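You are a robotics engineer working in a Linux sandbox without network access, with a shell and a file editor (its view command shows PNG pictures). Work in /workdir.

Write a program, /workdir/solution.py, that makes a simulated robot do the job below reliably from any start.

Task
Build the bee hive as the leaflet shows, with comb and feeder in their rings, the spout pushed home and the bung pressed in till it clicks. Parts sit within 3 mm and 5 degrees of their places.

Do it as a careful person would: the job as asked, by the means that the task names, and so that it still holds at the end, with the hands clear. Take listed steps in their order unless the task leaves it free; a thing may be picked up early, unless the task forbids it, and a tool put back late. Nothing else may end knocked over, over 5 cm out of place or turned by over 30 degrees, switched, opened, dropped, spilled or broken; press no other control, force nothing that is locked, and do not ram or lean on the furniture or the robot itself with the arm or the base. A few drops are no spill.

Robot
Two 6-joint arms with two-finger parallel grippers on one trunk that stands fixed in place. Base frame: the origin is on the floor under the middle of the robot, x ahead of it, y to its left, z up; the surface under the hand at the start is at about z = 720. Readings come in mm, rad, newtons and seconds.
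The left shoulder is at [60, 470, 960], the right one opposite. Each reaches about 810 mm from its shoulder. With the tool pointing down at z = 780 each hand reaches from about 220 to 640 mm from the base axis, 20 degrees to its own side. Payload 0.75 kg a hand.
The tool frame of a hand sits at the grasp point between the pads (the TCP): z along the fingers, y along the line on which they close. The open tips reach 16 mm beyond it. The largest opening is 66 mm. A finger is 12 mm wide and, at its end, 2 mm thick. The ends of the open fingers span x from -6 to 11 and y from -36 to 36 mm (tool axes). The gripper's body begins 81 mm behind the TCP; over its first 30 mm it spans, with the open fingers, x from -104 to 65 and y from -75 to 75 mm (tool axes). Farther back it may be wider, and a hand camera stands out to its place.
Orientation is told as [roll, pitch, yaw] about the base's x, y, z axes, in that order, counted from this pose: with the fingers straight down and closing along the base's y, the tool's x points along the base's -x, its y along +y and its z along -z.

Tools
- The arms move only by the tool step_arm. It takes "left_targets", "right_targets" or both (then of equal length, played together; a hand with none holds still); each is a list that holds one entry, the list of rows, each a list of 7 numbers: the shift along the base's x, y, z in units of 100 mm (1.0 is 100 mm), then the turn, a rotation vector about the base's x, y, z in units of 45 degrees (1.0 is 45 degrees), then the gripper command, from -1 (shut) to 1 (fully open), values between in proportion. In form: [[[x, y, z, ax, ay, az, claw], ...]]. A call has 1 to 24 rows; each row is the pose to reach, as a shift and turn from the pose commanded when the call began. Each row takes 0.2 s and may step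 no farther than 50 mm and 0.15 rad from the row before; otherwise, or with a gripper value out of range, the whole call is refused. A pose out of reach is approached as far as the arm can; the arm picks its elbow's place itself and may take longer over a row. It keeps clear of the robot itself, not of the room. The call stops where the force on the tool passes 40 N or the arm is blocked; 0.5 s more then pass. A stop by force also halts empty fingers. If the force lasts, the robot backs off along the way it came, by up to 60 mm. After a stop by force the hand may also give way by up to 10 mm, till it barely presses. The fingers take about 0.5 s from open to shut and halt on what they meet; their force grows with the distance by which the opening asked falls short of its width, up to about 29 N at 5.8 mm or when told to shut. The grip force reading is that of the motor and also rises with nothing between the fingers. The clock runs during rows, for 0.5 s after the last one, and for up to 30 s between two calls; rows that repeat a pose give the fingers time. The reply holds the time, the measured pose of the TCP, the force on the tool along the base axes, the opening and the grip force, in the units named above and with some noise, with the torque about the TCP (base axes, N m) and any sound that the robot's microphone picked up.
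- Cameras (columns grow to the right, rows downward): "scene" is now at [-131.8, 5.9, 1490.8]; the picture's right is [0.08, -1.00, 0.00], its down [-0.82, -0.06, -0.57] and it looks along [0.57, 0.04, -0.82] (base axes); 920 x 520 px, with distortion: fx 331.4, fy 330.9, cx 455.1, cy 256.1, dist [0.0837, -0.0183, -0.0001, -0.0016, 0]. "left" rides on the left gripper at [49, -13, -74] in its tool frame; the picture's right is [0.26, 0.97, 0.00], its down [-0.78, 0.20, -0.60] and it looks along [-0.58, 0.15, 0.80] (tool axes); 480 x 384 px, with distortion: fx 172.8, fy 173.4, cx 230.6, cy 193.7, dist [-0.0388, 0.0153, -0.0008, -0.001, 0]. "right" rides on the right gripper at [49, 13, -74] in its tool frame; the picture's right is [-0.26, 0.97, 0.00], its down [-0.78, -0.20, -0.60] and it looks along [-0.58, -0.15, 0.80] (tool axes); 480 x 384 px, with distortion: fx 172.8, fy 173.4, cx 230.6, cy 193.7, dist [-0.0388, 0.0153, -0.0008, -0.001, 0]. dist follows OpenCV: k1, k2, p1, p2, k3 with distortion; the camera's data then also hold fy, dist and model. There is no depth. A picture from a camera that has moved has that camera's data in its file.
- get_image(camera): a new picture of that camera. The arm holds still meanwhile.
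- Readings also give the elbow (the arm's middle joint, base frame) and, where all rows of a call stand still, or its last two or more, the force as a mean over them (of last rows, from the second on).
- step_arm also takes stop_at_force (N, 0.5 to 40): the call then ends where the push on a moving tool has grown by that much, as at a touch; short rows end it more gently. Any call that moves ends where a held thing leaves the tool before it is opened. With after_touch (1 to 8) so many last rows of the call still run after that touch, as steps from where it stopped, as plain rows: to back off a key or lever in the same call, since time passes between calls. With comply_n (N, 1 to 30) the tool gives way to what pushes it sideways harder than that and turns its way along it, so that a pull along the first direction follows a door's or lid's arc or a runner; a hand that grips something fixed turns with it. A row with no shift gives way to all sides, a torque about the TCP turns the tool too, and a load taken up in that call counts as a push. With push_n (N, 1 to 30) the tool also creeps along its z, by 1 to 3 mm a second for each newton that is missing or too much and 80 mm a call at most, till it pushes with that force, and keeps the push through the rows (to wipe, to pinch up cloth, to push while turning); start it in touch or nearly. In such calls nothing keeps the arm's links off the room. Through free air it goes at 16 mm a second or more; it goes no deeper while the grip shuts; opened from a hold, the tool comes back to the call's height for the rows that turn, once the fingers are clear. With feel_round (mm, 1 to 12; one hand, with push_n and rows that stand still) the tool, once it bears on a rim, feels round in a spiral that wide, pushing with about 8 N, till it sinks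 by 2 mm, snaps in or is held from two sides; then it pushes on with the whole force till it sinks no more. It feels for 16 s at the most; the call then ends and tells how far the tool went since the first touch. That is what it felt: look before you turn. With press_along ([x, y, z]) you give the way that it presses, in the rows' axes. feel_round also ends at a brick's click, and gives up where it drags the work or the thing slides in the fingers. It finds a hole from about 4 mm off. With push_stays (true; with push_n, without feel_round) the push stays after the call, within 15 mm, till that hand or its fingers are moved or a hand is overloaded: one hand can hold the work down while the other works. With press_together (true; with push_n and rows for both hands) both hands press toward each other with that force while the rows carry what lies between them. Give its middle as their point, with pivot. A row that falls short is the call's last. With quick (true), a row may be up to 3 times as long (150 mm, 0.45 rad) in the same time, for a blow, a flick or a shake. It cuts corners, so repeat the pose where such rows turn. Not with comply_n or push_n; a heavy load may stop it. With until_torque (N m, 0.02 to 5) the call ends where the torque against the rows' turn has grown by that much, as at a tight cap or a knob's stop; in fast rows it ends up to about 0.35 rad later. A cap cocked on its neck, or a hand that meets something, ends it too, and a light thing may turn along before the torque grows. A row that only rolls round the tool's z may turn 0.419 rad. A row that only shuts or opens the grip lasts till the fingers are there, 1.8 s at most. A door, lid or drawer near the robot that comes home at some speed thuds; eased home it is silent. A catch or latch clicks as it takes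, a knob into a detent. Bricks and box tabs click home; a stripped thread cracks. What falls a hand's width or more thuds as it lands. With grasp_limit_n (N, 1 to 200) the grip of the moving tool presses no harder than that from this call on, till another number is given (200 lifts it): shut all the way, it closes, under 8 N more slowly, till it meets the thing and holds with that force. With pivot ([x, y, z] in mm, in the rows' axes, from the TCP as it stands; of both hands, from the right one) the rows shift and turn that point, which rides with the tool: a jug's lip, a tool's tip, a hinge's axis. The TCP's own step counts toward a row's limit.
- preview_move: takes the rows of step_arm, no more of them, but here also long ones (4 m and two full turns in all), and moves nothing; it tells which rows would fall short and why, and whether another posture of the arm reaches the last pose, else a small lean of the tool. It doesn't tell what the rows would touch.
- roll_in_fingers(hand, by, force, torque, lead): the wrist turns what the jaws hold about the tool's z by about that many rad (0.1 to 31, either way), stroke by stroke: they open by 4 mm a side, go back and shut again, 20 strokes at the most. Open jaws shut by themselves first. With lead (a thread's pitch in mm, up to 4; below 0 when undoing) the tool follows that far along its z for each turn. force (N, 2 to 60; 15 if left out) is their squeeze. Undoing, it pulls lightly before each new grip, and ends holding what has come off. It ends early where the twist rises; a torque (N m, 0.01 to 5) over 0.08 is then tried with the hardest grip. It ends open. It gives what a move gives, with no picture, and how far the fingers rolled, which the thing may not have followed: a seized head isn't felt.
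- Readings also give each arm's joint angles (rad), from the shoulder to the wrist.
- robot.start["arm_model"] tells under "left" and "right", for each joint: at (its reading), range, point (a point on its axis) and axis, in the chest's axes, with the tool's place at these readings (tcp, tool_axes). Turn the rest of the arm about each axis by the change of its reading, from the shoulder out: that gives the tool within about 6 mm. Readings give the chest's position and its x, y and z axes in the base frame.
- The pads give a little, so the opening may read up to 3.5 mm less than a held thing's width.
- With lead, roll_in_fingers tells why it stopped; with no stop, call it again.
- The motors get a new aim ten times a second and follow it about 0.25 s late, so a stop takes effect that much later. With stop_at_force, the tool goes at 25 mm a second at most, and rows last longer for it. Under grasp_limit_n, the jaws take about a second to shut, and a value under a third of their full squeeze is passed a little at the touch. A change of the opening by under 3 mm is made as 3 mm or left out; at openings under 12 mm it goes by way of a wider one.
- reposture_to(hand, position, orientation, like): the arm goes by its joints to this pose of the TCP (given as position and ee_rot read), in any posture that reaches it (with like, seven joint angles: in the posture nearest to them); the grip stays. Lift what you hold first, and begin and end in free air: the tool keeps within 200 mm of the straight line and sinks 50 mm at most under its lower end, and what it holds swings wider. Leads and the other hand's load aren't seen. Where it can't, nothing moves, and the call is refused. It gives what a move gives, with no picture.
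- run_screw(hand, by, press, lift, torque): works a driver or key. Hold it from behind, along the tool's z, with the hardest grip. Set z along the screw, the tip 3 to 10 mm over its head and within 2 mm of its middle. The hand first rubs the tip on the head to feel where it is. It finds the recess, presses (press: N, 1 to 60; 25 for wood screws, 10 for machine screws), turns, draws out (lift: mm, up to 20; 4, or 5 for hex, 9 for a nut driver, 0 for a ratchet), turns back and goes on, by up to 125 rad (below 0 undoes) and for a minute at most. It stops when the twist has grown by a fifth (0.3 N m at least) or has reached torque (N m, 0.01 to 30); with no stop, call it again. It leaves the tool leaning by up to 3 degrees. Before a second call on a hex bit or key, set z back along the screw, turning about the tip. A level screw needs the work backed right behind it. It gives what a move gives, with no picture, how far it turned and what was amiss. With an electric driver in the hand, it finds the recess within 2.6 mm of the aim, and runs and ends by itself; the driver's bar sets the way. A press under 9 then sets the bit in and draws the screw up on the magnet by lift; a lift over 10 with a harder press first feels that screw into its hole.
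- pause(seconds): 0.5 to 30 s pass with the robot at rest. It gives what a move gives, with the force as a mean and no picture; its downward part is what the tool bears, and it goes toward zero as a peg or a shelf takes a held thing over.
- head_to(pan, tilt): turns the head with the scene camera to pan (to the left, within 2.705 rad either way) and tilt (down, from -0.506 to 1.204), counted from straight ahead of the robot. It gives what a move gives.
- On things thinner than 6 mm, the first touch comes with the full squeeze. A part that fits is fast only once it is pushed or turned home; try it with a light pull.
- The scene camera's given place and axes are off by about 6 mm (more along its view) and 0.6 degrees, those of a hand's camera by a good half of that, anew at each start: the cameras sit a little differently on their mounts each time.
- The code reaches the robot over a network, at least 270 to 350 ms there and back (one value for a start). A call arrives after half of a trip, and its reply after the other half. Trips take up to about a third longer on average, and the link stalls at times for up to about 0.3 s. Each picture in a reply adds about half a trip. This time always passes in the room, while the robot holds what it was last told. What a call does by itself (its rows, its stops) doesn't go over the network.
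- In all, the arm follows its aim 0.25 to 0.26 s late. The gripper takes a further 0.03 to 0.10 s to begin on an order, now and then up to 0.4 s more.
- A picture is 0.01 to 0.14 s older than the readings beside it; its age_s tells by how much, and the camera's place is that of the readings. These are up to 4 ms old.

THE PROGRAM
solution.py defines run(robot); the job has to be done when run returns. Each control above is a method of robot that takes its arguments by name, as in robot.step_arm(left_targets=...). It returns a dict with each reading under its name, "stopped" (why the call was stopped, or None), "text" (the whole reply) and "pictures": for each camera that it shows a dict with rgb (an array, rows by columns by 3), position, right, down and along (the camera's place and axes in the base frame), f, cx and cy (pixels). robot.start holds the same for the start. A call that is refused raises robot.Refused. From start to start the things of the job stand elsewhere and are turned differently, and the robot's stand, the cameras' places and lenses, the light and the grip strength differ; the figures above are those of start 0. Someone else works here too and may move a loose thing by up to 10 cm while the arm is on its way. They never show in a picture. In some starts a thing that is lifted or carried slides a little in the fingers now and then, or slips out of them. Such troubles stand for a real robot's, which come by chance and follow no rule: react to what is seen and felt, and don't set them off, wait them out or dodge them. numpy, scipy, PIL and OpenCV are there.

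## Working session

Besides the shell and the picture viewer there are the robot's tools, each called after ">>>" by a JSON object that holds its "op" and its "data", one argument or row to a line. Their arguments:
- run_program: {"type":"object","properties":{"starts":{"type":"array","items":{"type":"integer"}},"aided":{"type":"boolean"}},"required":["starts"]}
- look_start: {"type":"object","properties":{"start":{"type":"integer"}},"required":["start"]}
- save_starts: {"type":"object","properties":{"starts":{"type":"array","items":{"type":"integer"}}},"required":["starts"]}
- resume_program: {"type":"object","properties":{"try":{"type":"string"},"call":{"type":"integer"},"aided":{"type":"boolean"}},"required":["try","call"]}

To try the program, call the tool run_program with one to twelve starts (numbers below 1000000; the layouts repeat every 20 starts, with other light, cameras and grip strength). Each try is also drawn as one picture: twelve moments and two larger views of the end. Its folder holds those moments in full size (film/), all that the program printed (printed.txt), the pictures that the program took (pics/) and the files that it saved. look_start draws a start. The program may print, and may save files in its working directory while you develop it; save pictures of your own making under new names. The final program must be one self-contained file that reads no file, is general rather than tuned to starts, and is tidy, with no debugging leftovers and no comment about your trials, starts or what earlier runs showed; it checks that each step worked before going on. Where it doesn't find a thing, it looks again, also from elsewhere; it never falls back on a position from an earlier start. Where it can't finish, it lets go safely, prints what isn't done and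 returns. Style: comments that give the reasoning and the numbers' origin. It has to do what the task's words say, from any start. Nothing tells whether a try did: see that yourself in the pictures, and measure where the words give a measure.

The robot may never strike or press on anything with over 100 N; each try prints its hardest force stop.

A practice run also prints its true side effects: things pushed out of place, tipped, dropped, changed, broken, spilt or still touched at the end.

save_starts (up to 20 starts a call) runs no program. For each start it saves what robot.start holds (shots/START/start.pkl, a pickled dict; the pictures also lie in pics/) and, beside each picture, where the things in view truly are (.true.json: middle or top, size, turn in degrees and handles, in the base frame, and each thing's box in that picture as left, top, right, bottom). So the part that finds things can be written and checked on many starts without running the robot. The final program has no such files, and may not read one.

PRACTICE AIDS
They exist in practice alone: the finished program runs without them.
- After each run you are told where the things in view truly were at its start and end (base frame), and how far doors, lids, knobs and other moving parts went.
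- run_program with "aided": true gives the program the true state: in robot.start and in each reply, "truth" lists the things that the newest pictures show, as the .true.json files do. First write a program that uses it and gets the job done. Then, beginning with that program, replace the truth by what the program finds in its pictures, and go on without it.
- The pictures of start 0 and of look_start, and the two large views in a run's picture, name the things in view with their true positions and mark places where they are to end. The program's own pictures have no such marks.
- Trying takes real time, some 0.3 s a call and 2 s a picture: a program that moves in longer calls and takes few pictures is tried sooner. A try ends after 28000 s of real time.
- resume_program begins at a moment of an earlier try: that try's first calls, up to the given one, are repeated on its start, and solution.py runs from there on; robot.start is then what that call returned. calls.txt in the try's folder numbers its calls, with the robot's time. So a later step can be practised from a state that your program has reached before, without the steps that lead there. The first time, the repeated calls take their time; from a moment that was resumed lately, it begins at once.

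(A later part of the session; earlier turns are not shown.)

```bash
cd /workdir/dev; cat > t.py <<'E'
import glob,pickle,re,numpy as np
for f in sorted(glob.glob('/workdir/runs/02[3-9]*/log.pkl')):
    L=pickle.load(open(f,'rb')); notes=open(f.replace('log.pkl','notes.txt')).read().split('\n')
    calls={e['n']:e for e in L if e['kind']=='call'}
    for l in notes:
        if 'SETBACK' in l and ('left the tool' in l or 'slips from' in l):
            n=int(l[1:l.index(']')]); e=calls[n]; k=[k for k in e['kw'] if 'targets' in k][0]; side=k.split('_')[0]
            c=[c for c in L if c['kind']=='cmd' and c['n']<n][-1]
            g=max(m for m in calls if m<n and 'grasp_limit_n' in calls[m]['kw'])
            print(f.split('/')[3],n,c['held'],'rows',len(e['kw'][k][0]),re.findall(r'row \d+',l),'calls since grip',n-g,'dt %.0f'%(e['rep']['t']-calls[g]['rep']['t']),np.round(e['rep'][side+'_position']), 'from',np.round(calls[g]['rep'][side+'_position']))
E
python3 t.py
```

```text
024_start23 56 floor rows 14 ['row 14'] calls since grip 2 dt 10 [420. -35. 764.] from [504. -25. 763.]
024_start23 90 comb rows 21 ['row 6'] calls since grip 4 dt 10 [560. 271. 831.] from [565. 320. 748.]
024_start25 283 lid rows 24 ['row 11'] calls since grip 4 dt 11 [ 598. -331. 1052.] from [ 606. -330.  758.]
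024_start27 44 floor rows 14 ['row 8'] calls since grip 2 dt 8 [431. -30. 765.] from [501. -27. 766.]
024_start27 408 second yellow frame rows 24 ['row 8'] calls since grip 4 dt 10 [ 420. -274.  943.] from [ 410. -285.  758.]
025_start23 236 second yellow frame rows 5 [] calls since grip 1 dt 2 [ 571. -176.  791.] from [ 569. -179.  756.]
025_start27 44 floor rows 14 ['row 12'] calls since grip 2 dt 9 [431. -37. 765.] from [501. -26. 767.]
025_start27 262 second yellow frame rows 24 ['row 9'] calls since grip 4 dt 11 [ 422. -322.  940.] from [ 415. -342.  758.]
025_start35 112 blue frame rows 24 ['row 6'] calls since grip 4 dt 10 [440. 347. 910.] from [438. 355. 781.]
025_start35 318 lid rows 24 ['row 6'] calls since grip 4 dt 10 [ 518. -404.  900.] from [ 514. -406.  761.]
025_start35 376 bung rows 24 ['row 12'] calls since grip 4 dt 12 [ 413. -187. 1073.] from [ 418. -193.  764.]
025_start37 240 second yellow frame rows 24 ['row 6'] calls since grip 4 dt 11 [ 570. -246.  920.] from [ 569. -247.  758.]
025_start37 312 lid rows 24 ['row 10'] calls since grip 4 dt 11 [ 525. -458. 1000.] from [ 520. -462.  761.]
026_start23 56 floor rows 14 ['row 12'] calls since grip 2 dt 10 [418. -32. 764.] from [502. -24. 763.]
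026_start23 363 bung rows 24 ['row 8'] calls since grip 4 dt 11 [ 369. -194.  962.] from [ 372. -192.  759.]
026_start35 84 comb rows 23 [] calls since grip 4 dt 14 [423. -46. 798.] from [602. 353. 757.]
026_start35 106 comb rows 23 ['row 6'] calls since grip 4 dt 11 [600. 303. 843.] from [606. 350. 757.]
026_start46 367 bung rows 24 ['row 5'] calls since grip 4 dt 11 [ 356. -215.  888.] from [ 355. -217.  758.]
026_start50 442 bung rows 5 ['row 5'] calls since grip 84 dt 150 [ 382. -190.  779.] from [ 380. -190.  754.]
027_start23 309 lid rows 24 ['row 10'] calls since grip 4 dt 12 [ 522. -379. 1007.] from [ 516. -392.  762.]
027_start35 318 lid rows 24 ['row 6'] calls since grip 4 dt 11 [ 518. -405.  920.] from [ 513. -408.  760.]
027_start51 207 green frame rows 19 ['row 8'] calls since grip 4 dt 11 [506.  74. 899.] from [525. 114. 765.]
028_start54 315 lid rows 24 ['row 7'] calls since grip 4 dt 10 [ 630. -356.  893.] from [ 616. -392.  763.]
028_start66 320 bung rows 23 ['row 8'] calls since grip 4 dt 11 [ 386. -213.  973.] from [ 386. -215.  758.]
029_start101 293 first yellow frame rows 5 [] calls since grip 1 dt 2 [ 553. -248.  789.] from [ 550. -250.  757.]
029_start102 452 bung rows 24 ['row 8'] calls since grip 2 dt 4 [ 423. -201.  948.] from [ 421. -202.  747.]
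029_start103 60 floor rows 24 ['row 24'] calls since grip 1 dt 6 [430. -21. 764.] from [504. -21. 763.]
029_start106 139 blue frame rows 10 [] calls since grip 2 dt 5 [410. 410. 806.] from [376. 394. 778.]
029_start107 46 floor rows 14 ['row 7'] calls since grip 2 dt 8 [431. -32. 765.] from [502. -25. 766.]
029_start108 371 None rows 15 [] calls since grip 2 dt 7 [428.   4. 989.] from [ 277.  472. 1080.]
```

```bash
cd /workdir/dev; python3 mk.py drops.py; cp -r ../src ../src_030
```

```text
(no output)
```

>>> {"op": "run_program", "data": {
  "starts": [120,123,126,127,129,131,112,113,114,115,116,117],
  "aided": true
}}

```text
start 120: the program ran to its end; ended at 416 s after 156 calls; force stops 0; side effects: none; picture: runs/030_start120/film.png
truly, at the start (base frame, mm): hive floor middle [509.0, 53.0, 738.0], turned 38.0 degrees; wax comb middle [582.0, 379.0, 744.0], turned 74.0 degrees; blue brood frame middle [426.0, 515.0, 762.0], turned 117.0 degrees; entrance spout middle [403.0, 266.0, 739.0], turned -92.0 degrees; green riser frame middle [565.0, 257.0, 756.0], turned -92.0 degrees; yellow honey frame middle [556.0, -146.0, 753.0], turned -89.0 degrees; yellow honey frame middle [401.0, -309.0, 753.0], turned -89.0 degrees; orange feeder middle [348.0, 22.0, 734.0], turned -127.0 degrees; hive lid middle [558.0, -346.0, 744.0], turned -101.0 degrees; cork bung middle [333.0, -184.0, 742.0], turned -111.0 degrees; brood board middle [492.0, 339.0, 735.0], turned -92.0 degrees; honey board middle [483.0, -227.0, 735.0], turned -89.0 degrees
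truly, at the end (base frame, mm): hive floor middle [391.0, 65.0, 738.0], turned -132.0 degrees; wax comb middle [579.0, 259.0, 750.0], turned 104.0 degrees; blue brood frame middle [426.0, 515.0, 762.0], turned 117.0 degrees; entrance spout middle [403.0, 266.0, 739.0], turned -92.0 degrees; green riser frame middle [565.0, 257.0, 756.0], turned -92.0 degrees; yellow honey frame middle [556.0, -146.0, 753.0], turned -89.0 degrees; yellow honey frame middle [401.0, -309.0, 753.0], turned -89.0 degrees; orange feeder middle [439.0, 367.0, 742.0], turned -124.0 degrees; hive lid middle [558.0, -346.0, 744.0], turned -101.0 degrees; cork bung middle [333.0, -184.0, 742.0], turned -111.0 degrees; corn mill crank middle [510.0, -629.0, 905.0], turned to -0.0 degrees (shut 0.0, open 360.0); brood board middle [492.0, 339.0, 735.0], turned -92.0 degrees
truly, parts that move: corn mill crank turns from 0 (shut) to 360 (open) degrees: -0 at the start, -0 to -0 on the way, -0 at the end
Setback: the left arm injected drop
Setback: the left arm injected drop
Setback: no way to bring the comb to its place
Setback: no way to bring the comb to its place
Setback: no way to bring the comb to its place
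Setback: no way to bring the comb to its place
Setback: no way to bring the comb to its place
Not done: the comb, the blue frame, the spout, the green frame, the first yellow frame, the second yellow frame, the feeder, the lid, the bung
real 526 s, cpu 89 s, calls 156 | [155] SETBACK no way to bring the comb to its place

start 123: the program ran to its end; ended at 3059 s after 781 calls; force stops 0; side effects: hive bung on the floor; picture: runs/030_start123/film.png
truly, at the start (base frame, mm): hive floor middle [496.0, -38.0, 738.0], turned -20.0 degrees; wax comb middle [564.0, 322.0, 744.0], turned -179.0 degrees; blue brood frame middle [440.0, 357.0, 763.0], turned -118.0 degrees; entrance spout middle [399.0, 191.0, 739.0], turned -90.0 degrees; green riser frame middle [561.0, 186.0, 756.0], turned -90.0 degrees; yellow honey frame middle [566.0, -228.0, 753.0], turned -90.0 degrees; yellow honey frame middle [410.0, -327.0, 753.0], turned -96.0 degrees; orange feeder middle [499.0, -491.0, 734.0], turned -118.0 degrees; hive lid middle [565.0, -388.0, 744.0], turned -90.0 degrees; cork bung middle [375.0, -82.0, 734.0], turned 140.0 degrees; honey board middle [491.0, -307.0, 735.0], turned -90.0 degrees; brood board middle [486.0, 266.0, 735.0], turned -90.0 degrees
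truly, at the end (base frame, mm): hive floor middle [397.0, -11.0, 738.0], turned -144.0 degrees; blue brood frame middle [406.0, -24.0, 781.0], turned -144.0 degrees; entrance spout middle [366.0, 32.0, 768.0], turned -144.0 degrees; green riser frame middle [407.0, -24.0, 834.0], turned -144.0 degrees; yellow honey frame middle [406.0, -24.0, 876.0], turned -144.0 degrees; yellow honey frame middle [406.0, -24.0, 916.0], turned 36.0 degrees; hive lid middle [406.0, -24.0, 947.0], turned 36.0 degrees; corn mill crank middle [510.0, -729.0, 905.0], turned to -0.0 degrees (shut 0.0, open 360.0)
truly, parts that move: corn mill crank turns from 0 (shut) to 360 (open) degrees: -0 at the start, -0 to -0 on the way, -0 at the end; mailer right inner wall turns from 90 (shut) to 0 (open) degrees: 0 at the start, 0 to 0 on the way, 0 at the end; mailer right outer wall turns from 90 (shut) to 0 (open) degrees: 0 at the start, 0 to 0 on the way, 0 at the end; mailer left inner wall turns from 90 (shut) to 0 (open) degrees: 0 at the start, 0 to 0 on the way, 0 at the end; mailer left outer wall turns from 90 (shut) to 0 (open) degrees: 0 at the start, 0 to 0 on the way, 0 at the end
Setback: the left arm injected drop
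Setback: the left arm injected drop
Setback: no way to bring the spout to its place
Setback: the left arm injected drop
Setback: the green frame is not to be seen in its place
Setback: the right arm injected drop
Setback: the right arm injected drop
Setback: the right arm injected drop
Setback: the bung is nowhere to be seen
Setback: the bung is nowhere to be seen
Setback: the bung is nowhere to be seen
Setback: the bung is nowhere to be seen
Setback: the bung is nowhere to be seen
Not done: the bung
real 3735 s, cpu 1423 s, calls 781 | [781] SETBACK the bung is nowhere to be seen

start 126: the program ran to its end; ended at 34 s after 11 calls; force stops 0; side effects: none; picture: runs/030_start126/film.png
truly, at the start (base frame, mm): hive floor middle [534.0, -65.0, 738.0], turned -77.0 degrees; wax comb middle [597.0, 294.0, 744.0], turned 86.0 degrees; blue brood frame middle [360.0, 377.0, 762.0], turned 7.0 degrees; entrance spout middle [410.0, 174.0, 739.0], turned -89.0 degrees; green riser frame middle [572.0, 172.0, 756.0], turned -89.0 degrees; yellow honey frame middle [558.0, -261.0, 753.0], turned -94.0 degrees; yellow honey frame middle [389.0, -394.0, 753.0], turned 80.0 degrees; orange feeder middle [346.0, -280.0, 742.0], turned -75.0 degrees; hive lid middle [549.0, -421.0, 744.0], turned -94.0 degrees; cork bung middle [386.0, -99.0, 734.0], turned -8.0 degrees; honey board middle [479.0, -336.0, 735.0], turned -94.0 degrees; brood board middle [496.0, 251.0, 735.0], turned -89.0 degrees; bee hive leaflet middle [788.0, -82.0, 853.0], turned -96.0 degrees
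truly, at the end (base frame, mm): hive floor middle [534.0, -65.0, 738.0], turned -77.0 degrees; wax comb middle [597.0, 294.0, 744.0], turned 86.0 degrees; blue brood frame middle [360.0, 377.0, 762.0], turned 7.0 degrees; entrance spout middle [410.0, 174.0, 739.0], turned -89.0 degrees; green riser frame middle [572.0, 172.0, 756.0], turned -89.0 degrees; yellow honey frame middle [558.0, -261.0, 753.0], turned -94.0 degrees; yellow honey frame middle [389.0, -394.0, 753.0], turned 80.0 degrees; orange feeder middle [346.0, -280.0, 742.0], turned -75.0 degrees; hive lid middle [549.0, -421.0, 744.0], turned -94.0 degrees; cork bung middle [386.0, -99.0, 734.0], turned -8.0 degrees; corn mill crank middle [510.0, -729.0, 905.0], turned to -0.0 degrees (shut 0.0, open 360.0); honey board middle [479.0, -336.0, 735.0], turned -94.0 degrees
truly, parts that move: corn mill crank turns from 0 (shut) to 360 (open) degrees: -0 at the start, -0 to -0 on the way, -0 at the end
Setback: the two boards are not to be seen
Setback: the two boards are not to be seen
Setback: the two boards are not to be seen
Setback: the two boards are not to be seen
Setback: the two boards are not to be seen
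Setback: the two boards are not to be seen
Not done: finding the parts, making room, the floor, the comb, the blue frame, the spout, the green frame, the first yellow frame, the second yellow frame, the feeder, the lid, the bung
real 86 s, cpu 26 s, calls 11 | [11] SETBACK the two boards are not to be seen

start 127: the program ran to its end; ended at 911 s after 297 calls; force stops 0; side effects: hive spout on the floor; picture: runs/030_start127/film.png
truly, at the start (base frame, mm): hive floor middle [507.0, -42.0, 738.0], turned 29.0 degrees; wax comb middle [603.0, 289.0, 744.0], turned 19.0 degrees; blue brood frame middle [395.0, 275.0, 763.0], turned -60.0 degrees; entrance spout middle [414.0, 150.0, 739.0], turned -87.0 degrees; green riser frame middle [576.0, 153.0, 756.0], turned -87.0 degrees; yellow honey frame middle [570.0, -235.0, 753.0], turned -90.0 degrees; yellow honey frame middle [412.0, -395.0, 753.0], turned -90.0 degrees; orange feeder middle [345.0, -194.0, 742.0], turned 92.0 degrees; hive lid middle [570.0, -395.0, 744.0], turned -90.0 degrees; cork bung middle [310.0, -392.0, 734.0], turned -150.0 degrees; brood board middle [497.0, 230.0, 735.0], turned -87.0 degrees; honey board middle [495.0, -315.0, 735.0], turned -90.0 degrees
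truly, at the end (base frame, mm): hive floor middle [405.0, -31.0, 738.0], turned -148.0 degrees; wax comb middle [415.0, -44.0, 762.0], turned -23.0 degrees; blue brood frame middle [414.0, -44.0, 781.0], turned -148.0 degrees; green riser frame middle [576.0, 153.0, 756.0], turned -87.0 degrees; yellow honey frame middle [570.0, -235.0, 753.0], turned -90.0 degrees; yellow honey frame middle [412.0, -395.0, 753.0], turned -90.0 degrees; orange feeder middle [345.0, -194.0, 742.0], turned 92.0 degrees; hive lid middle [570.0, -395.0, 744.0], turned -90.0 degrees; cork bung middle [310.0, -392.0, 734.0], turned -150.0 degrees; corn mill crank middle [510.0, -729.0, 905.0], turned to -0.0 degrees (shut 0.0, open 360.0)
truly, parts that move: corn mill crank turns from 0 (shut) to 360 (open) degrees: -0 at the start, -0 to -0 on the way, -0 at the end
Setback: the right arm stopped in row 9 (right hand): the held thing left the tool; the commanded pose is now the measured one
Setback: the left arm injected drop
Setback: the left arm injected drop
Setback: the spout is nowhere to be seen
Setback: the spout is nowhere to be seen
Setback: the spout is nowhere to be seen
Setback: the spout is nowhere to be seen
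Setback: the spout is nowhere to be seen
Not done: the spout, the green frame, the first yellow frame, the second yellow frame, the feeder, the lid, the bung
real 1119 s, cpu 260 s, calls 297 | [296] SETBACK the spout is nowhere to be seen

start 129: the program ran to its end; ended at 362 s after 130 calls; force stops 0; side effects: none; picture: runs/030_start129/film.png
truly, at the start (base frame, mm): hive floor middle [552.0, -4.0, 738.0], turned -58.0 degrees; wax comb middle [596.0, 346.0, 744.0], turned -91.0 degrees; blue brood frame middle [425.0, 335.0, 763.0], turned -69.0 degrees; entrance spout middle [433.0, 192.0, 739.0], turned -91.0 degrees; green riser frame middle [595.0, 186.0, 756.0], turned -91.0 degrees; yellow honey frame middle [582.0, -223.0, 753.0], turned -93.0 degrees; yellow honey frame middle [381.0, -393.0, 753.0], turned -159.0 degrees; orange feeder middle [347.0, -87.0, 734.0], turned 172.0 degrees; hive lid middle [563.0, -395.0, 744.0], turned 84.0 degrees; cork bung middle [491.0, -156.0, 742.0], turned 168.0 degrees; honey board middle [502.0, -299.0, 735.0], turned -93.0 degrees; brood board middle [521.0, 267.0, 735.0], turned -91.0 degrees
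truly, at the end (base frame, mm): hive floor middle [421.0, -8.0, 738.0], turned -143.0 degrees; wax comb middle [589.0, 200.0, 750.0], turned 118.0 degrees; blue brood frame middle [425.0, 335.0, 763.0], turned -69.0 degrees; entrance spout middle [433.0, 192.0, 739.0], turned -91.0 degrees; green riser frame middle [595.0, 186.0, 756.0], turned -91.0 degrees; yellow honey frame middle [582.0, -223.0, 753.0], turned -93.0 degrees; yellow honey frame middle [381.0, -393.0, 753.0], turned -159.0 degrees; orange feeder middle [398.0, -204.0, 742.0], turned 152.0 degrees; hive lid middle [563.0, -395.0, 744.0], turned 84.0 degrees; cork bung middle [491.0, -156.0, 742.0], turned 168.0 degrees; corn mill crank middle [510.0, -729.0, 905.0], turned to -0.0 degrees (shut 0.0, open 360.0)
truly, parts that move: corn mill crank turns from 0 (shut) to 360 (open) degrees: -0 at the start, -0 to -0 on the way, -0 at the end
Setback: the left arm injected drop
Setback: no way to bring the comb to its place
Setback: no way to bring the comb to its place
Setback: no way to bring the comb to its place
Setback: no way to bring the comb to its place
Setback: no way to bring the comb to its place
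Not done: the comb, the blue frame, the spout, the green frame, the first yellow frame, the second yellow frame, the feeder, the lid, the bung
real 468 s, cpu 75 s, calls 130 | [129] SETBACK no way to bring the comb to its place

start 131: the program ran to its end; ended at 1312 s after 559 calls; force stops 0; side effects: none; picture: runs/030_start131/film.png
truly, at the start (base frame, mm): hive floor middle [549.0, -8.0, 738.0], turned 87.0 degrees; wax comb middle [591.0, 303.0, 744.0], turned 57.0 degrees; blue brood frame middle [536.0, 427.0, 761.0], turned -85.0 degrees; entrance spout middle [422.0, 162.0, 739.0], turned -85.0 degrees; green riser frame middle [584.0, 171.0, 756.0], turned -85.0 degrees; yellow honey frame middle [506.0, -248.0, 753.0], turned 179.0 degrees; yellow honey frame middle [413.0, -402.0, 753.0], turned -88.0 degrees; orange feeder middle [417.0, -86.0, 734.0], turned 120.0 degrees; hive lid middle [572.0, -489.0, 742.0], turned -10.0 degrees; cork bung middle [636.0, -128.0, 734.0], turned 94.0 degrees; brood board middle [502.0, 244.0, 735.0], turned -85.0 degrees; honey board middle [494.0, -320.0, 735.0], turned -88.0 degrees
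truly, at the end (base frame, mm): hive floor middle [412.0, -31.0, 738.0], turned -150.0 degrees; blue brood frame middle [420.0, -44.0, 781.0], turned -150.0 degrees; entrance spout middle [386.0, 16.0, 768.0], turned -150.0 degrees; green riser frame middle [420.0, -43.0, 834.0], turned -150.0 degrees; yellow honey frame middle [420.0, -43.0, 916.0], turned -150.0 degrees; yellow honey frame middle [421.0, -43.0, 876.0], turned 30.0 degrees; hive lid middle [420.0, -44.0, 947.0], turned 30.0 degrees; cork bung middle [420.0, -44.0, 949.0], turned -82.0 degrees; corn mill crank middle [510.0, -729.0, 905.0], turned to -0.0 degrees (shut 0.0, open 360.0)
truly, parts that move: corn mill crank turns from 0 (shut) to 360 (open) degrees: -0 at the start, -0 to -0 on the way, -0 at the end
Setback: the right arm stopped in row 24 (right hand): the held thing left the tool; the commanded pose is now the measured one
Setback: the left arm injected drop
Setback: the left arm injected drop
Setback: the left arm injected drop
Setback: the right arm injected drop
Setback: the right arm injected drop
Setback: the right arm injected drop
The hive is built.
real 1659 s, cpu 203 s, calls 559 | [558]   miss bung [-0.   0.1 -0.6] 0.37

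start 112: the program ran to its end; ended at 1269 s after 280 calls; force stops 0; side effects: none; picture: runs/030_start112/film.png
truly, at the start (base frame, mm): hive floor middle [553.0, -52.0, 738.0], turned -80.0 degrees; wax comb middle [628.0, 258.0, 744.0], turned 99.0 degrees; blue brood frame middle [412.0, 363.0, 762.0], turned 93.0 degrees; entrance spout middle [425.0, 120.0, 739.0], turned -91.0 degrees; green riser frame middle [587.0, 113.0, 756.0], turned -91.0 degrees; yellow honey frame middle [402.0, -293.0, 753.0], turned 161.0 degrees; yellow honey frame middle [398.0, -559.0, 753.0], turned 87.0 degrees; orange feeder middle [366.0, -121.0, 734.0], turned 28.0 degrees; hive lid middle [563.0, -482.0, 744.0], turned -90.0 degrees; cork bung middle [565.0, -191.0, 734.0], turned -162.0 degrees; honey board middle [487.0, -403.0, 735.0], turned -90.0 degrees; brood board middle [513.0, 194.0, 735.0], turned -91.0 degrees
truly, at the end (base frame, mm): hive floor middle [412.0, -93.0, 738.0], turned -148.0 degrees; wax comb middle [509.0, 357.0, 747.0], turned 104.0 degrees; blue brood frame middle [412.0, 363.0, 762.0], turned 93.0 degrees; entrance spout middle [425.0, 120.0, 739.0], turned -91.0 degrees; green riser frame middle [587.0, 112.0, 756.0], turned -91.0 degrees; yellow honey frame middle [402.0, -293.0, 753.0], turned 161.0 degrees; yellow honey frame middle [398.0, -559.0, 753.0], turned 87.0 degrees; orange feeder middle [490.0, -202.0, 734.0], turned 15.0 degrees; hive lid middle [563.0, -482.0, 744.0], turned -90.0 degrees; cork bung middle [565.0, -191.0, 734.0], turned -162.0 degrees; corn mill crank middle [510.0, -779.0, 905.0], turned to -0.0 degrees (shut 0.0, open 360.0); honey board middle [487.0, -403.0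, 735.0], turned -90.0 degrees
truly, parts that move: corn mill crank turns from 0 (shut) to 360 (open) degrees: -0 at the start, -0 to -0 on the way, -0 at the end; mailer right outer wall turns from 90 (shut) to 0 (open) degrees: 0 at the start, 0 to 0 on the way, 0 at the end; mailer right inner wall turns from 90 (shut) to 0 (open) degrees: 0 at the start, 0 to 0 on the way, 0 at the end
Setback: the right arm injected drop
Setback: the left arm injected drop
Setback: the comb is nowhere to be seen
Setback: the comb is nowhere to be seen
Setback: the comb is nowhere to be seen
Setback: the comb is nowhere to be seen
Setback: the comb is nowhere to be seen
Not done: the comb, the blue frame, the spout, the green frame, the first yellow frame, the second yellow frame, the feeder, the lid, the bung
real 1713 s, cpu 596 s, calls 280 | [280] SETBACK the comb is nowhere to be seen

start 113: the program ran to its end; ended at 865 s after 135 calls; force stops 0; side effects: hive bung on the floor; picture: runs/030_start113/film.png
truly, at the start (base frame, mm): hive floor middle [413.0, -176.0, 738.0], turned 90.0 degrees; wax comb middle [523.0, 247.0, 744.0], turned -92.0 degrees; blue brood frame middle [341.0, 245.0, 763.0], turned -70.0 degrees; entrance spout middle [364.0, 49.0, 739.0], turned -88.0 degrees; green riser frame middle [526.0, 50.0, 756.0], turned -88.0 degrees; yellow honey frame middle [494.0, -349.0, 753.0], turned -84.0 degrees; yellow honey frame middle [351.0, -580.0, 753.0], turned 119.0 degrees; orange feeder middle [389.0, -382.0, 742.0], turned -119.0 degrees; hive lid middle [511.0, -508.0, 744.0], turned -84.0 degrees; cork bung middle [297.0, -143.0, 734.0], turned 76.0 degrees; honey board middle [428.0, -436.0, 735.0], turned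 -84.0 degrees; brood board middle [449.0, 127.0, 735.0], turned -88.0 degrees; corn mill crank middle [460.0, -829.0, 905.0], turned to -0.0 degrees (shut 0.0, open 360.0)
truly, at the end (base frame, mm): hive floor middle [413.0, -176.0, 738.0], turned 90.0 degrees; wax comb middle [523.0, 247.0, 744.0], turned -92.0 degrees; blue brood frame middle [341.0, 245.0, 763.0], turned -70.0 degrees; entrance spout middle [364.0, 49.0, 739.0], turned -88.0 degrees; green riser frame middle [526.0, 50.0, 756.0], turned -88.0 degrees; yellow honey frame middle [494.0, -349.0, 753.0], turned -84.0 degrees; yellow honey frame middle [351.0, -580.0, 753.0], turned 119.0 degrees; orange feeder middle [389.0, -382.0, 742.0], turned -119.0 degrees; hive lid middle [511.0, -508.0, 744.0], turned -84.0 degrees; honey board middle [428.0, -436.0, 735.0], turned -84.0 degrees; corn mill crank middle [460.0, -829.0, 905.0], turned to -0.0 degrees (shut 0.0, open 360.0)
truly, parts that move: corn mill crank turns from 0 (shut) to 360 (open) degrees: -0 at the start, -0 to -0 on the way, -0 at the end
Setback: the right arm injected drop
Setback: the bung is nowhere to be seen
Setback: 'bung'
Setback: 'bung'
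Setback: 'bung'
Setback: 'bung'
Not done: making room, the floor, the comb, the blue frame, the spout, the green frame, the first yellow frame, the second yellow frame, the feeder, the lid, the bung
real 1459 s, cpu 563 s, calls 135 | me].radius:
                       ~~~~~~~~~~~~~~~^^^^^^
  File "solution.py", line 778, in pose
    return self.locate(name)[0]
           ~~~~~~~~~~~^^^^^^
  File "solution.py", line 772, in locate
    T, J = self.locate(self.parent[name])
                       ~~~~~~~~~~~^^^^^^
KeyError: 'bung'

start 114: the program ran to its end; ended at 2170 s after 764 calls; force stops 0; side effects: none; picture: runs/030_start114/film.png
truly, at the start (base frame, mm): hive floor middle [511.0, 11.0, 738.0], turned 142.0 degrees; wax comb middle [615.0, 410.0, 744.0], turned -91.0 degrees; blue brood frame middle [491.0, 430.0, 763.0], turned 74.0 degrees; entrance spout middle [450.0, 258.0, 739.0], turned -91.0 degrees; green riser frame middle [605.0, 220.0, 756.0], turned 85.0 degrees; yellow honey frame middle [492.0, -217.0, 753.0], turned -36.0 degrees; yellow honey frame middle [431.0, -408.0, 753.0], turned -139.0 degrees; orange feeder middle [373.0, 30.0, 734.0], turned 90.0 degrees; hive lid middle [625.0, -426.0, 743.0], turned 11.0 degrees; cork bung middle [374.0, 86.0, 734.0], turned 54.0 degrees; honey board middle [545.0, -265.0, 735.0], turned -90.0 degrees
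truly, at the end (base frame, mm): hive floor middle [452.0, 41.0, 738.0], turned -146.0 degrees; blue brood frame middle [460.0, 29.0, 781.0], turned -146.0 degrees; entrance spout middle [422.0, 86.0, 768.0], turned -146.0 degrees; green riser frame middle [460.0, 29.0, 834.0], turned 34.0 degrees; yellow honey frame middle [460.0, 30.0, 916.0], turned 35.0 degrees; yellow honey frame middle [460.0, 30.0, 876.0], turned 34.0 degrees; orange feeder middle [567.0, 267.0, 742.0], turned 157.0 degrees; hive lid middle [625.0, -426.0, 743.0], turned 11.0 degrees; cork bung middle [460.0, 325.0, 742.0], turned 79.0 degrees; corn mill crank middle [560.0, -679.0, 905.0], turned to -0.0 degrees (shut 0.0, open 360.0)
truly, parts that move: corn mill crank turns from 0 (shut) to 360 (open) degrees: -0 at the start, -0 to -0 on the way, -0 at the end
Setback: the left arm injected drop
Setback: the right arm injected drop
Setback: the left arm injected drop
Setback: the left arm injected drop
Setback: the right arm injected drop
Setback: no way to bring the feeder to its place
Setback: no way to bring the feeder to its place
Setback: no way to bring the feeder to its place
Setback: no way to bring the feeder to its place
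Setback: no way to bring the feeder to its place
Setback: no way to bring the feeder to its place
Not done: the feeder, the lid, the bung
real 2569 s, cpu 708 s, calls 764 | [763] SETBACK no way to bring the feeder to its place

start 115: the program ran to its end; ended at 1239 s after 513 calls; force stops 0; side effects: none; picture: runs/030_start115/film.png
truly, at the start (base frame, mm): hive floor middle [487.0, -39.0, 738.0], turned 60.0 degrees; wax comb middle [596.0, 345.0, 744.0], turned 102.0 degrees; blue brood frame middle [377.0, 354.0, 763.0], turned 82.0 degrees; entrance spout middle [413.0, 171.0, 739.0], turned -95.0 degrees; green riser frame middle [534.0, 182.0, 756.0], turned -71.0 degrees; yellow honey frame middle [569.0, -243.0, 753.0], turned -91.0 degrees; yellow honey frame middle [370.0, -353.0, 753.0], turned -20.0 degrees; orange feeder middle [368.0, -225.0, 742.0], turned 84.0 degrees; hive lid middle [566.0, -403.0, 744.0], turned -91.0 degrees; cork bung middle [343.0, -134.0, 734.0], turned -167.0 degrees; brood board middle [505.0, 239.0, 735.0], turned -95.0 degrees; honey board middle [493.0, -322.0, 735.0], turned -91.0 degrees
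truly, at the end (base frame, mm): hive floor middle [416.0, -33.0, 738.0], turned -147.0 degrees; blue brood frame middle [425.0, -46.0, 781.0], turned -146.0 degrees; entrance spout middle [387.0, 11.0, 768.0], turned 33.0 degrees; green riser frame middle [425.0, -46.0, 834.0], turned -146.0 degrees; yellow honey frame middle [426.0, -46.0, 876.0], turned 34.0 degrees; yellow honey frame middle [426.0, -47.0, 916.0], turned 34.0 degrees; hive lid middle [426.0, -46.0, 947.0], turned 34.0 degrees; cork bung middle [426.0, -46.0, 949.0], turned -178.0 degrees; corn mill crank middle [510.0, -729.0, 905.0], turned to -0.0 degrees (shut 0.0, open 360.0); honey board middle [493.0, -322.0, 735.0], turned -91.0 degrees
truly, parts that move: corn mill crank turns from 0 (shut) to 360 (open) degrees: -0 at the start, -0 to -0 on the way, -0 at the end
Setback: the right arm injected drop
Setback: the left arm injected drop
Setback: the left arm injected drop
Setback: the left arm injected drop
Setback: the right arm injected drop
Setback: the right arm injected drop
The hive is built.
real 1531 s, cpu 174 s, calls 513 | [512]   miss bung [ 0.1  0.1 -0.4] 0.13

start 116: the program ran to its end; ended at 493 s after 173 calls; force stops 0; side effects: none; picture: runs/030_start116/film.png
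truly, at the start (base frame, mm): hive floor middle [542.0, 76.0, 738.0], turned -97.0 degrees; wax comb middle [585.0, 377.0, 744.0], turned 110.0 degrees; blue brood frame middle [463.0, 426.0, 763.0], turned 6.0 degrees; entrance spout middle [382.0, 264.0, 739.0], turned -95.0 degrees; green riser frame middle [497.0, 267.0, 756.0], turned 84.0 degrees; yellow honey frame middle [563.0, -100.0, 753.0], turned 157.0 degrees; yellow honey frame middle [390.0, -316.0, 753.0], turned -94.0 degrees; orange feeder middle [415.0, -164.0, 742.0], turned 168.0 degrees; hive lid middle [589.0, -348.0, 742.0], turned -168.0 degrees; cork bung middle [306.0, -128.0, 734.0], turned -55.0 degrees; honey board middle [505.0, -175.0, 735.0], turned -92.0 degrees; brood board middle [475.0, 331.0, 735.0], turned -95.0 degrees
truly, at the end (base frame, mm): hive floor middle [406.0, 93.0, 738.0], turned -136.0 degrees; wax comb middle [418.0, 81.0, 762.0], turned 70.0 degrees; blue brood frame middle [417.0, 82.0, 781.0], turned -136.0 degrees; entrance spout middle [320.0, 133.0, 731.0], turned -57.0 degrees; green riser frame middle [498.0, 267.0, 756.0], turned 84.0 degrees; yellow honey frame middle [563.0, -100.0, 753.0], turned 157.0 degrees; yellow honey frame middle [390.0, -316.0, 753.0], turned -94.0 degrees; orange feeder middle [415.0, -164.0, 742.0], turned 168.0 degrees; hive lid middle [589.0, -348.0, 742.0], turned -168.0 degrees; cork bung middle [306.0, -128.0, 734.0], turned -55.0 degrees; corn mill crank middle [510.0, -629.0, 905.0], turned to -0.0 degrees (shut 0.0, open 360.0); brood board middle [476.0, 332.0, 735.0], turned -95.0 degrees
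truly, parts that move: corn mill crank turns from 0 (shut) to 360 (open) degrees: -0 at the start, -0 to -0 on the way, -0 at the end
Setback: the left arm injected drop
Setback: the left arm injected drop
Setback: no way to bring the spout to its place
Setback: no way to bring the spout to its place
Setback: no way to bring the spout to its place
Setback: no way to bring the spout to its place
Setback: no way to bring the spout to its place
Not done: the spout, the green frame, the first yellow frame, the second yellow frame, the feeder, the lid, the bung
real 622 s, cpu 111 s, calls 173 | [172] SETBACK no way to bring the spout to its place

start 117: the program ran to its end; ended at 418 s after 133 calls; force stops 0; side effects: none; picture: runs/030_start117/film.png
truly, at the start (base frame, mm): hive floor middle [507.0, -79.0, 738.0], turned 89.0 degrees; wax comb middle [579.0, 233.0, 744.0], turned -5.0 degrees; blue brood frame middle [472.0, 339.0, 763.0], turned 2.0 degrees; entrance spout middle [387.0, 139.0, 739.0], turned -97.0 degrees; green riser frame middle [494.0, 92.0, 756.0], turned -103.0 degrees; yellow honey frame middle [566.0, -299.0, 753.0], turned -90.0 degrees; yellow honey frame middle [386.0, -448.0, 753.0], turned -38.0 degrees; orange feeder middle [646.0, -158.0, 734.0], turned 102.0 degrees; hive lid middle [567.0, -459.0, 744.0], turned -90.0 degrees; cork bung middle [447.0, -191.0, 734.0], turned 49.0 degrees; honey board middle [491.0, -379.0, 735.0], turned -90.0 degrees; brood board middle [483.0, 204.0, 735.0], turned -97.0 degrees; corn mill crank middle [510.0, -779.0, 905.0], turned to -0.0 degrees (shut 0.0, open 360.0)
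truly, at the end (base frame, mm): hive floor middle [401.0, -75.0, 738.0], turned -148.0 degrees; wax comb middle [481.0, 94.0, 751.0], turned -30.0 degrees; blue brood frame middle [472.0, 339.0, 763.0], turned 2.0 degrees; entrance spout middle [387.0, 139.0, 739.0], turned -97.0 degrees; green riser frame middle [493.0, 91.0, 756.0], turned -103.0 degrees; yellow honey frame middle [566.0, -299.0, 753.0], turned -90.0 degrees; yellow honey frame middle [386.0, -448.0, 753.0], turned -38.0 degrees; orange feeder middle [646.0, -158.0, 734.0], turned 102.0 degrees; hive lid middle [567.0, -459.0, 744.0], turned -90.0 degrees; cork bung middle [448.0, -318.0, 742.0], turned 34.0 degrees; corn mill crank middle [510.0, -779.0, 905.0], turned to -0.0 degrees (shut 0.0, open 360.0); honey board middle [491.0, -379.0, 735.0], turned -90.0 degrees
truly, parts that move: corn mill crank turns from 0 (shut) to 360 (open) degrees: -0 at the start, -0 to -0 on the way, -0 at the end
Setback: the left arm injected drop
Setback: no way to bring the comb to its place
Setback: no way to bring the comb to its place
Setback: no way to bring the comb to its place
Setback: no way to bring the comb to its place
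Setback: no way to bring the comb to its place
Not done: the comb, the blue frame, the spout, the green frame, the first yellow frame, the second yellow frame, the feeder, the lid, the bung
real 595 s, cpu 112 s, calls 133 | [132] SETBACK no way to bring the comb to its place
```

```bash
cd /workdir/dev; diff -rq ../src ../src_030; ./n.sh 030_start126 0 8 all | head -5; grep -E "board" ../runs/030_start126/notes.txt | cut -c1-170 | head -12; ls ../runs/030_start126/pics | head -20
```

```text
[2]   track left left ok met 0.84 sc 0.65 sh 1.00 chi 4 r [ 5.6  1.  -2.3] [-0.2  0.4  0.1]
[3]   track right right ok met 0.83 sc 0.48 sh 1.00 chi 3 r [ 2.9 -0.   4. ] [0.4 0.3 0.4]
[6] === step 0 survey t=10 cpu=6
[6] SETBACK the two boards are not to be seen
[7] === step 0 survey t=10 cpu=9
[6]   search scene first board [(0.08, [705.0, -213.0, 720.0], 1), (0.0, [809.0, -212.0, 720.0], 1)]
[6]   search scene second board [(0.08, [705.0, -213.0, 720.0], 1), (0.0, [809.0, -212.0, 720.0], 1)]
[6] SETBACK the two boards are not to be seen
[7]   search scene first board [(0.07, [710.0, -216.0, 720.0], 1), (0.0, [815.0, -218.0, 720.0], 1)]
[7]   search scene second board [(0.07, [710.0, -216.0, 720.0], 1), (0.0, [815.0, -218.0, 720.0], 1)]
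[7] SETBACK the two boards are not to be seen
[8]   search scene first board [(0.07, [706.0, -218.0, 720.0], 1), (0.0, [815.0, -97.0, 720.0], 1)]
[8]   search scene second board [(0.07, [706.0, -218.0, 720.0], 1), (0.0, [815.0, -97.0, 720.0], 1)]
[8] SETBACK the two boards are not to be seen
[9]   search scene first board [(0.07, [710.0, -216.0, 720.0], 1), (0.0, [815.0, -218.0, 720.0], 1)]
[9]   search scene second board [(0.07, [710.0, -216.0, 720.0], 1), (0.0, [815.0, -218.0, 720.0], 1)]
[9] SETBACK the two boards are not to be seen
000_left.json
000_left.png
000_right.json
000_right.png
000_scene.json
000_scene.png
002_left.json
002_left.png
003_right.json
003_right.png
007_scene.json
007_scene.png
008_scene.json
008_scene.png
009_scene.json
009_scene.png
010_scene.json
010_scene.png
011_scene.json
011_scene.png
```

```bash
cd /workdir; sed -n 1,60p src/c_vision.py
```

```text
# ---------------------------------------------------------------- pictures

DIRECTIONS = 12     # edge directions are told apart in steps of 15 degrees
HIDDEN = 0.15       # the evidence granted to an edge that is out of sight, about that of wood grain
BORDER = 60         # px of empty margin round the evidence maps


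def geometric_mean(maps, reach):
    return np.prod(maps, 0) ** (1 / len(maps)) if maps else np.zeros((2 * reach + 1,) * 2)


class Picture:
    """A camera's picture and the evidence of edges and colours in it."""

    def __init__(self, camera, data):
        self.camera = camera
        self.rgb = np.asarray(data['rgb'], np.float32)
        self.size = np.array(self.rgb.shape[1::-1])
        self.K = np.array([[data['f'], 0, data['cx']], [0, data['fy'], data['cy']], [0, 0, 1]])
        self.dist = np.array(data['dist'], float)
        u, _, v = np.linalg.svd(np.array([data['right'], data['down'], data['along']]).T)
        self.told = pose(u @ v, data['position'])
        self.maps = None

    def pixels(self, points):
        """Projects points of the camera's frame; those behind it land far outside."""
        xy = points[..., :2] / np.maximum(points[..., 2:], 1e-3)
        x, y = xy[..., 0], xy[..., 1]
        r2 = np.minimum(x * x + y * y, 3)
        k1, k2, p1, p2 = self.dist[:4]
        gain = 1 + k1 * r2 + k2 * r2 * r2
        bent = np.stack([x * gain + 2 * p1 * x * y + p2 * (r2 + 2 * x * x),
                         y * gain + 2 * p2 * x * y + p1 * (r2 + 2 * y * y)], -1)
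        return bent * self.K.diagonal()[:2] + self.K[:2, 2]

    def ray(self, uv):
        xy = cv2.undistortPoints(np.reshape(uv, (1, 1, 2)).astype(float), self.K, self.dist)
        return unit(np.r_[xy.ravel(), 1])

    def within(self, uv):
        return ((uv > 3) & (uv < self.size - 4)).all(-1)

    def sample(self, uv):
        uv = uv.astype(np.float32)
        return cv2.remap(self.rgb, uv[..., 0], uv[..., 1], cv2.INTER_CUBIC,
                         borderMode=cv2.BORDER_REPLICATE)

    def shades(self):
        """Hue, saturation and brightness of each pixel, balanced on the table."""
        log = np.log(cv2.GaussianBlur(self.rgb, (0, 0), 0.6) + 10)
        tints = np.dstack([log[..., 1] - log[..., 0], log[..., 2] - log[..., 0], log.mean(2)])
        table = grid(range(300, 720, 10), range(-600, 600, 10), [TABLE_Z])
        uv = self.pixels(apply(inv(self.told), table))
        u, v = uv[self.within(uv)].astype(int).T
        offsets, cast = tints[v, u] - TABLE_TINT, np.zeros(3)
        for _ in range(8):      # mean shift to the commonest tint near the table's
            weight = np.exp(-0.5 * (((offsets - cast) / (0.07, 0.15, 0.3)) ** 2).sum(1))
            cast = weight @ offsets / (weight.sum() + 5)
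        a, b, brightness = np.moveaxis(tints - np.float32(cast), 2, 0)
        return np.degrees(np.arctan2(b, a)), np.hypot(a, b), brightness
```

View /workdir/runs/030_start126/pics/007_scene.png

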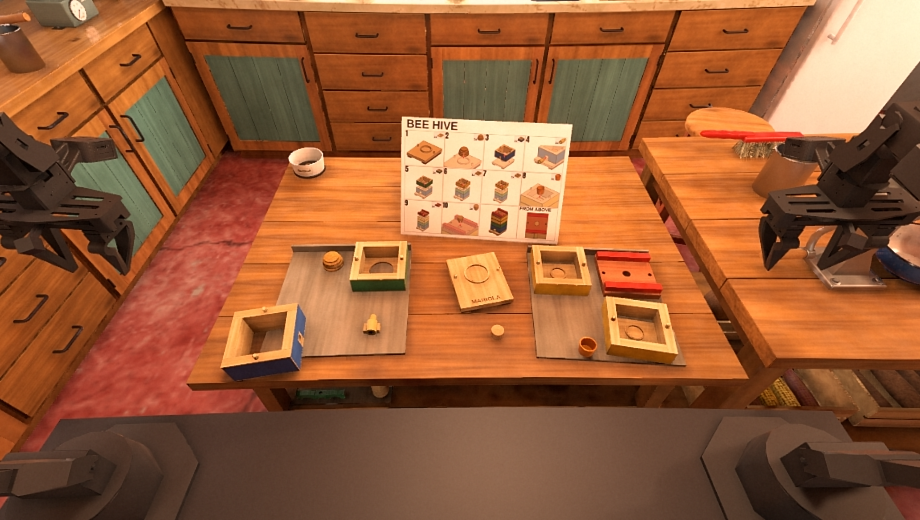

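```bash
cd /workdir/dev; cat > k38.py <<'E'
"""colour balance of the first scene picture of each run"""
from lib import *
def info(p):
    log=np.log(cv2.GaussianBlur(p.rgb,(0,0),0.6)+10); tints=np.dstack([log[...,1]-log[...,0],log[...,2]-log[...,0],log.mean(2)])
    h,s,b=p.shades(); cast=tints[0,0]-np.array([s[0,0]*np.cos(h[0,0]*DEG),s[0,0]*np.sin(h[0,0]*DEG),b[0,0]])
    return tints,(h,s,b),cast
seen=set()
for d in sorted(glob.glob('/workdir/runs/0[23]*/log.pkl'),reverse=True):
    run=d.split('/')[3]; st=run.split('start')[1]
    if st in seen or run<'024': continue
    seen.add(st); R=Run(run); n=min(n for n,(e,f) in R.pics.items() if e['kw']['camera']=='scene'); e=R.pics[n][0]
    if not e['rep'].get('truth') or n>20: continue
    p=R.pic(n); tints,sh,cast=info(p); tp=true_poses(e['rep']['truth']); out=[]
    for b in BOARDS:
        if b in tp:
            uv=p.pixels(apply(inv(p.told)@tp[b],grid(range(-140,141,14),range(-140,141,14),[8]))); u,v=uv[p.within(uv)].astype(int).T
            m=p.maps[DIRECTIONS+0,v+BORDER,u+BORDER]; k=sh[1][v,u]<np.percentile(sh[1][v,u],40)
            out.append([np.median(x[v,u][k]).round(2) for x in sh]+[np.median(m[k]).round(2)])
    print(run,cast,np.array(out).ravel())
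E
python3 k38.py > /tmp/k38.txt; wc -l /tmp/k38.txt; grep start126 /tmp/k38.txt; sort -k1 /tmp/k38.txt | awk '{print}' | cut -c1-120 | head -90
```

```text
66 /tmp/k38.txt
030_start126 [0.07 0.18 0.39] [-115.08    1.12    4.57    0.02]
024_start22 [0.03 0.07 0.04] [-113.39    0.49    4.89    1.  ]
024_start25 [0.03 0.04 0.06] [-113.95    0.47    4.82    1.  ]
024_start26 [0.03 0.05 0.04] [-113.77    0.54    4.84    1.  ]
024_start29 [ 0.04  0.07 -0.01] []
024_start30 [-0.02 -0.08 -0.03] [-114.01    0.52    4.84    1.  ]
024_start31 [0.05 0.12 0.11] [-114.1     0.52    4.81    1.  ]
025_start24 [0.04 0.05 0.18] [-113.73    0.5     4.87    1.  ]
025_start27 [0.06 0.04 0.1 ] [-114.45    0.53    4.86    1.  ]
025_start28 [-0.    0.01 -0.01] [-113.25    0.54    4.84    0.99]
025_start32 [0.06 0.13 0.02] [-113.03    0.52    4.84    1.  ]
025_start37 [-0.   -0.02 -0.03] [-114.75    0.52    4.86    0.99]
025_start39 [0.02 0.03 0.17] [-114.16    0.48    4.92    1.  ]
026_start36 [0.03 0.04 0.22] [-114.44    0.46    4.62    1.  ]
026_start38 [0.02 0.06 0.05] [-113.69    0.49    4.82    1.  ]
026_start40 [ 0.09  0.11 -0.  ] [-113.47    0.42    4.91    0.97]
026_start42 [ 0.03  0.03 -0.16] [-113.63    0.42    4.99    0.96]
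026_start46 [ 0.02  0.02 -0.09] [-114.6     0.57    4.76    0.99]
026_start53 [0.03 0.01 0.3 ] [-115.75    0.47    4.89    0.99]
027_start23 [0.03 0.06 0.04] [-114.06    0.52    4.83    1.  ]
027_start34 [0.03 0.02 0.08] []
027_start35 [0.1  0.14 0.33] [-115.17    0.51    4.85    0.99]
027_start41 [0.03 0.01 0.03] [-114.51    0.48    4.93    1.  ]
027_start43 [ 0.01  0.03 -0.02] [-113.95    0.57    4.8     0.99]
027_start44 [0.03 0.04 0.26] [-115.38    0.52    4.83    1.  ]
027_start47 [ 0.04  0.05 -0.04] [-115.04    0.56    4.74    0.99]
027_start48 [0.03 0.07 0.07] [-113.75    0.51    4.82    1.  ]
027_start49 [0.07 0.08 0.05] []
027_start50 [ 0.02  0.04 -0.03] [-114.09    0.53    4.79    1.  ]
027_start51 [0.04 0.06 0.16] [-114.31    0.51    4.85    1.  ]
027_start52 [0.02 0.08 0.01] [-113.05    0.5     4.86    1.  ]
028_start54 [ 0.02  0.08 -0.11] []
028_start55 [0.01 0.05 0.01] [-115.4     0.62    4.65    0.91]
028_start57 [-0.    0.   -0.04] [-113.91    0.57    4.82    0.99]
028_start58 [ 0.01 -0.    0.02] [-114.6     0.46    4.86    0.98]
028_start59 [0.04 0.05 0.13] [-114.81    0.45    4.94    0.99]
028_start60 [0.05 0.09 0.05] [-113.19    0.46    4.85    0.99]
028_start61 [0.02 0.08 0.13] [-113.86    0.5     4.91    1.  ]
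028_start62 [-0.   -0.01  0.05] [-113.91    0.47    4.91    1.  ]
028_start65 [0.06 0.13 0.03] [-113.66    0.46    4.75    1.  ]
028_start66 [0.03 0.04 0.08] [-113.57    0.54    4.83    1.  ]
028_start69 [0.06 0.07 0.15] []
028_start73 [0.04 0.05 0.  ] [-115.36    0.54    4.69    1.  ]
029_start100 [ 0.08  0.12 -0.05] [-115.48    0.39    4.86    0.93]
029_start101 [0.06 0.11 0.12] [-114.33    0.49    4.86    1.  ]
029_start102 [0.01 0.02 0.09] [-113.44    0.49    4.89    1.  ]
029_start103 [ 0.   -0.04  0.02] [-113.01    0.55    4.84    1.  ]
029_start104 [ 0.01 -0.03  0.23] [-114.64    0.5     4.85    1.  ]
029_start105 [0.04 0.04 0.07] [-115.73    0.35    5.1     0.65]
029_start106 [ 0.05  0.09 -0.06] [-114.82    0.67    4.69    0.77]
029_start107 [0.03 0.01 0.03] [-115.44    0.54    4.83    0.97]
029_start108 [0.03 0.04 0.11] [-114.01    0.47    5.06    0.97]
029_start109 [0.04 0.1  0.17] []
029_start110 [-0.02 -0.04  0.01] [-114.69    0.54    4.8     1.  ]
029_start111 [0.04 0.07 0.19] [-113.7     0.42    5.13    0.82]
030_start112 [0.08 0.14 0.23] [-113.96    0.47    4.92    0.99]
030_start113 [0.1  0.14 0.02] [-115.07    0.43    5.02    0.89]
030_start114 [-0.    0.01  0.  ] []
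030_start115 [ 0.   -0.03 -0.05] [-115.06    0.53    4.76    1.  ]
030_start116 [0.08 0.17 0.09] [-114.99    0.51    4.42    0.93]
030_start117 [0.02 0.03 0.25] [-113.59    0.52    4.89    0.96]
030_start120 [0.04 0.14 0.07] [-113.07    0.46    4.86    0.99]
030_start123 [0.04 0.08 0.2 ] [-113.93    0.54    4.86    0.97]
030_start126 [0.07 0.18 0.39] [-115.08    1.12    4.57    0.02]
030_start127 [0.06 0.09 0.16] [-116.9     0.67    4.59    0.7 ]
030_start129 [ 0.03  0.   -0.06] []
030_start131 [ 0.01  0.06 -0.09] [-113.95    0.51    4.83    1.  ]
```

```bash
cd /workdir/dev; cat > t.py <<'E'
from lib import *
tiles=[]
for run in ('030_start126','030_start127','029_start105','029_start106','030_start116','024_start22'):
    R=Run(run); n=min(n for n,(e,f) in R.pics.items() if e['kw']['camera']=='scene'); p=R.pic(n)
    log=np.log(cv2.GaussianBlur(p.rgb,(0,0),0.6)+10); tints=np.dstack([log[...,1]-log[...,0],log[...,2]-log[...,0],log.mean(2)])
    uv=p.pixels(apply(inv(p.told),grid(range(300,720,5),range(-600,600,5),[720]))); u,v=uv[p.within(uv)].astype(int).T
    t=tints[v,u]; im=np.full((260,560,3),255,np.uint8)
    for (a,b,c),col in zip(t,p.rgb[v,u]):
        cv2.circle(im,(int(250+a*300),int(-b*150+10)),1,tuple(int(x) for x in col[::-1]),-1); cv2.circle(im,(int(300+(c-3.5)*120),int(-b*150+10)),1,tuple(int(x) for x in col[::-1]),-1)
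    cv2.drawMarker(im,(int(250-.44*300),int(.99*150+10)),(255,0,0)); cv2.drawMarker(im,(int(300+1.11*120),int(.99*150+10)),(255,0,0))
    cv2.putText(im,run,(4,16),0,.5,(0,0,0),1)
    tiles.append(np.hstack([cv2.resize(p.rgb[140:400,170:760,::-1].astype(np.uint8),(590,260)),im]))
cv2.imwrite('v.png',np.vstack(tiles))
E
python3 t.py
```

```text
(no output)
```

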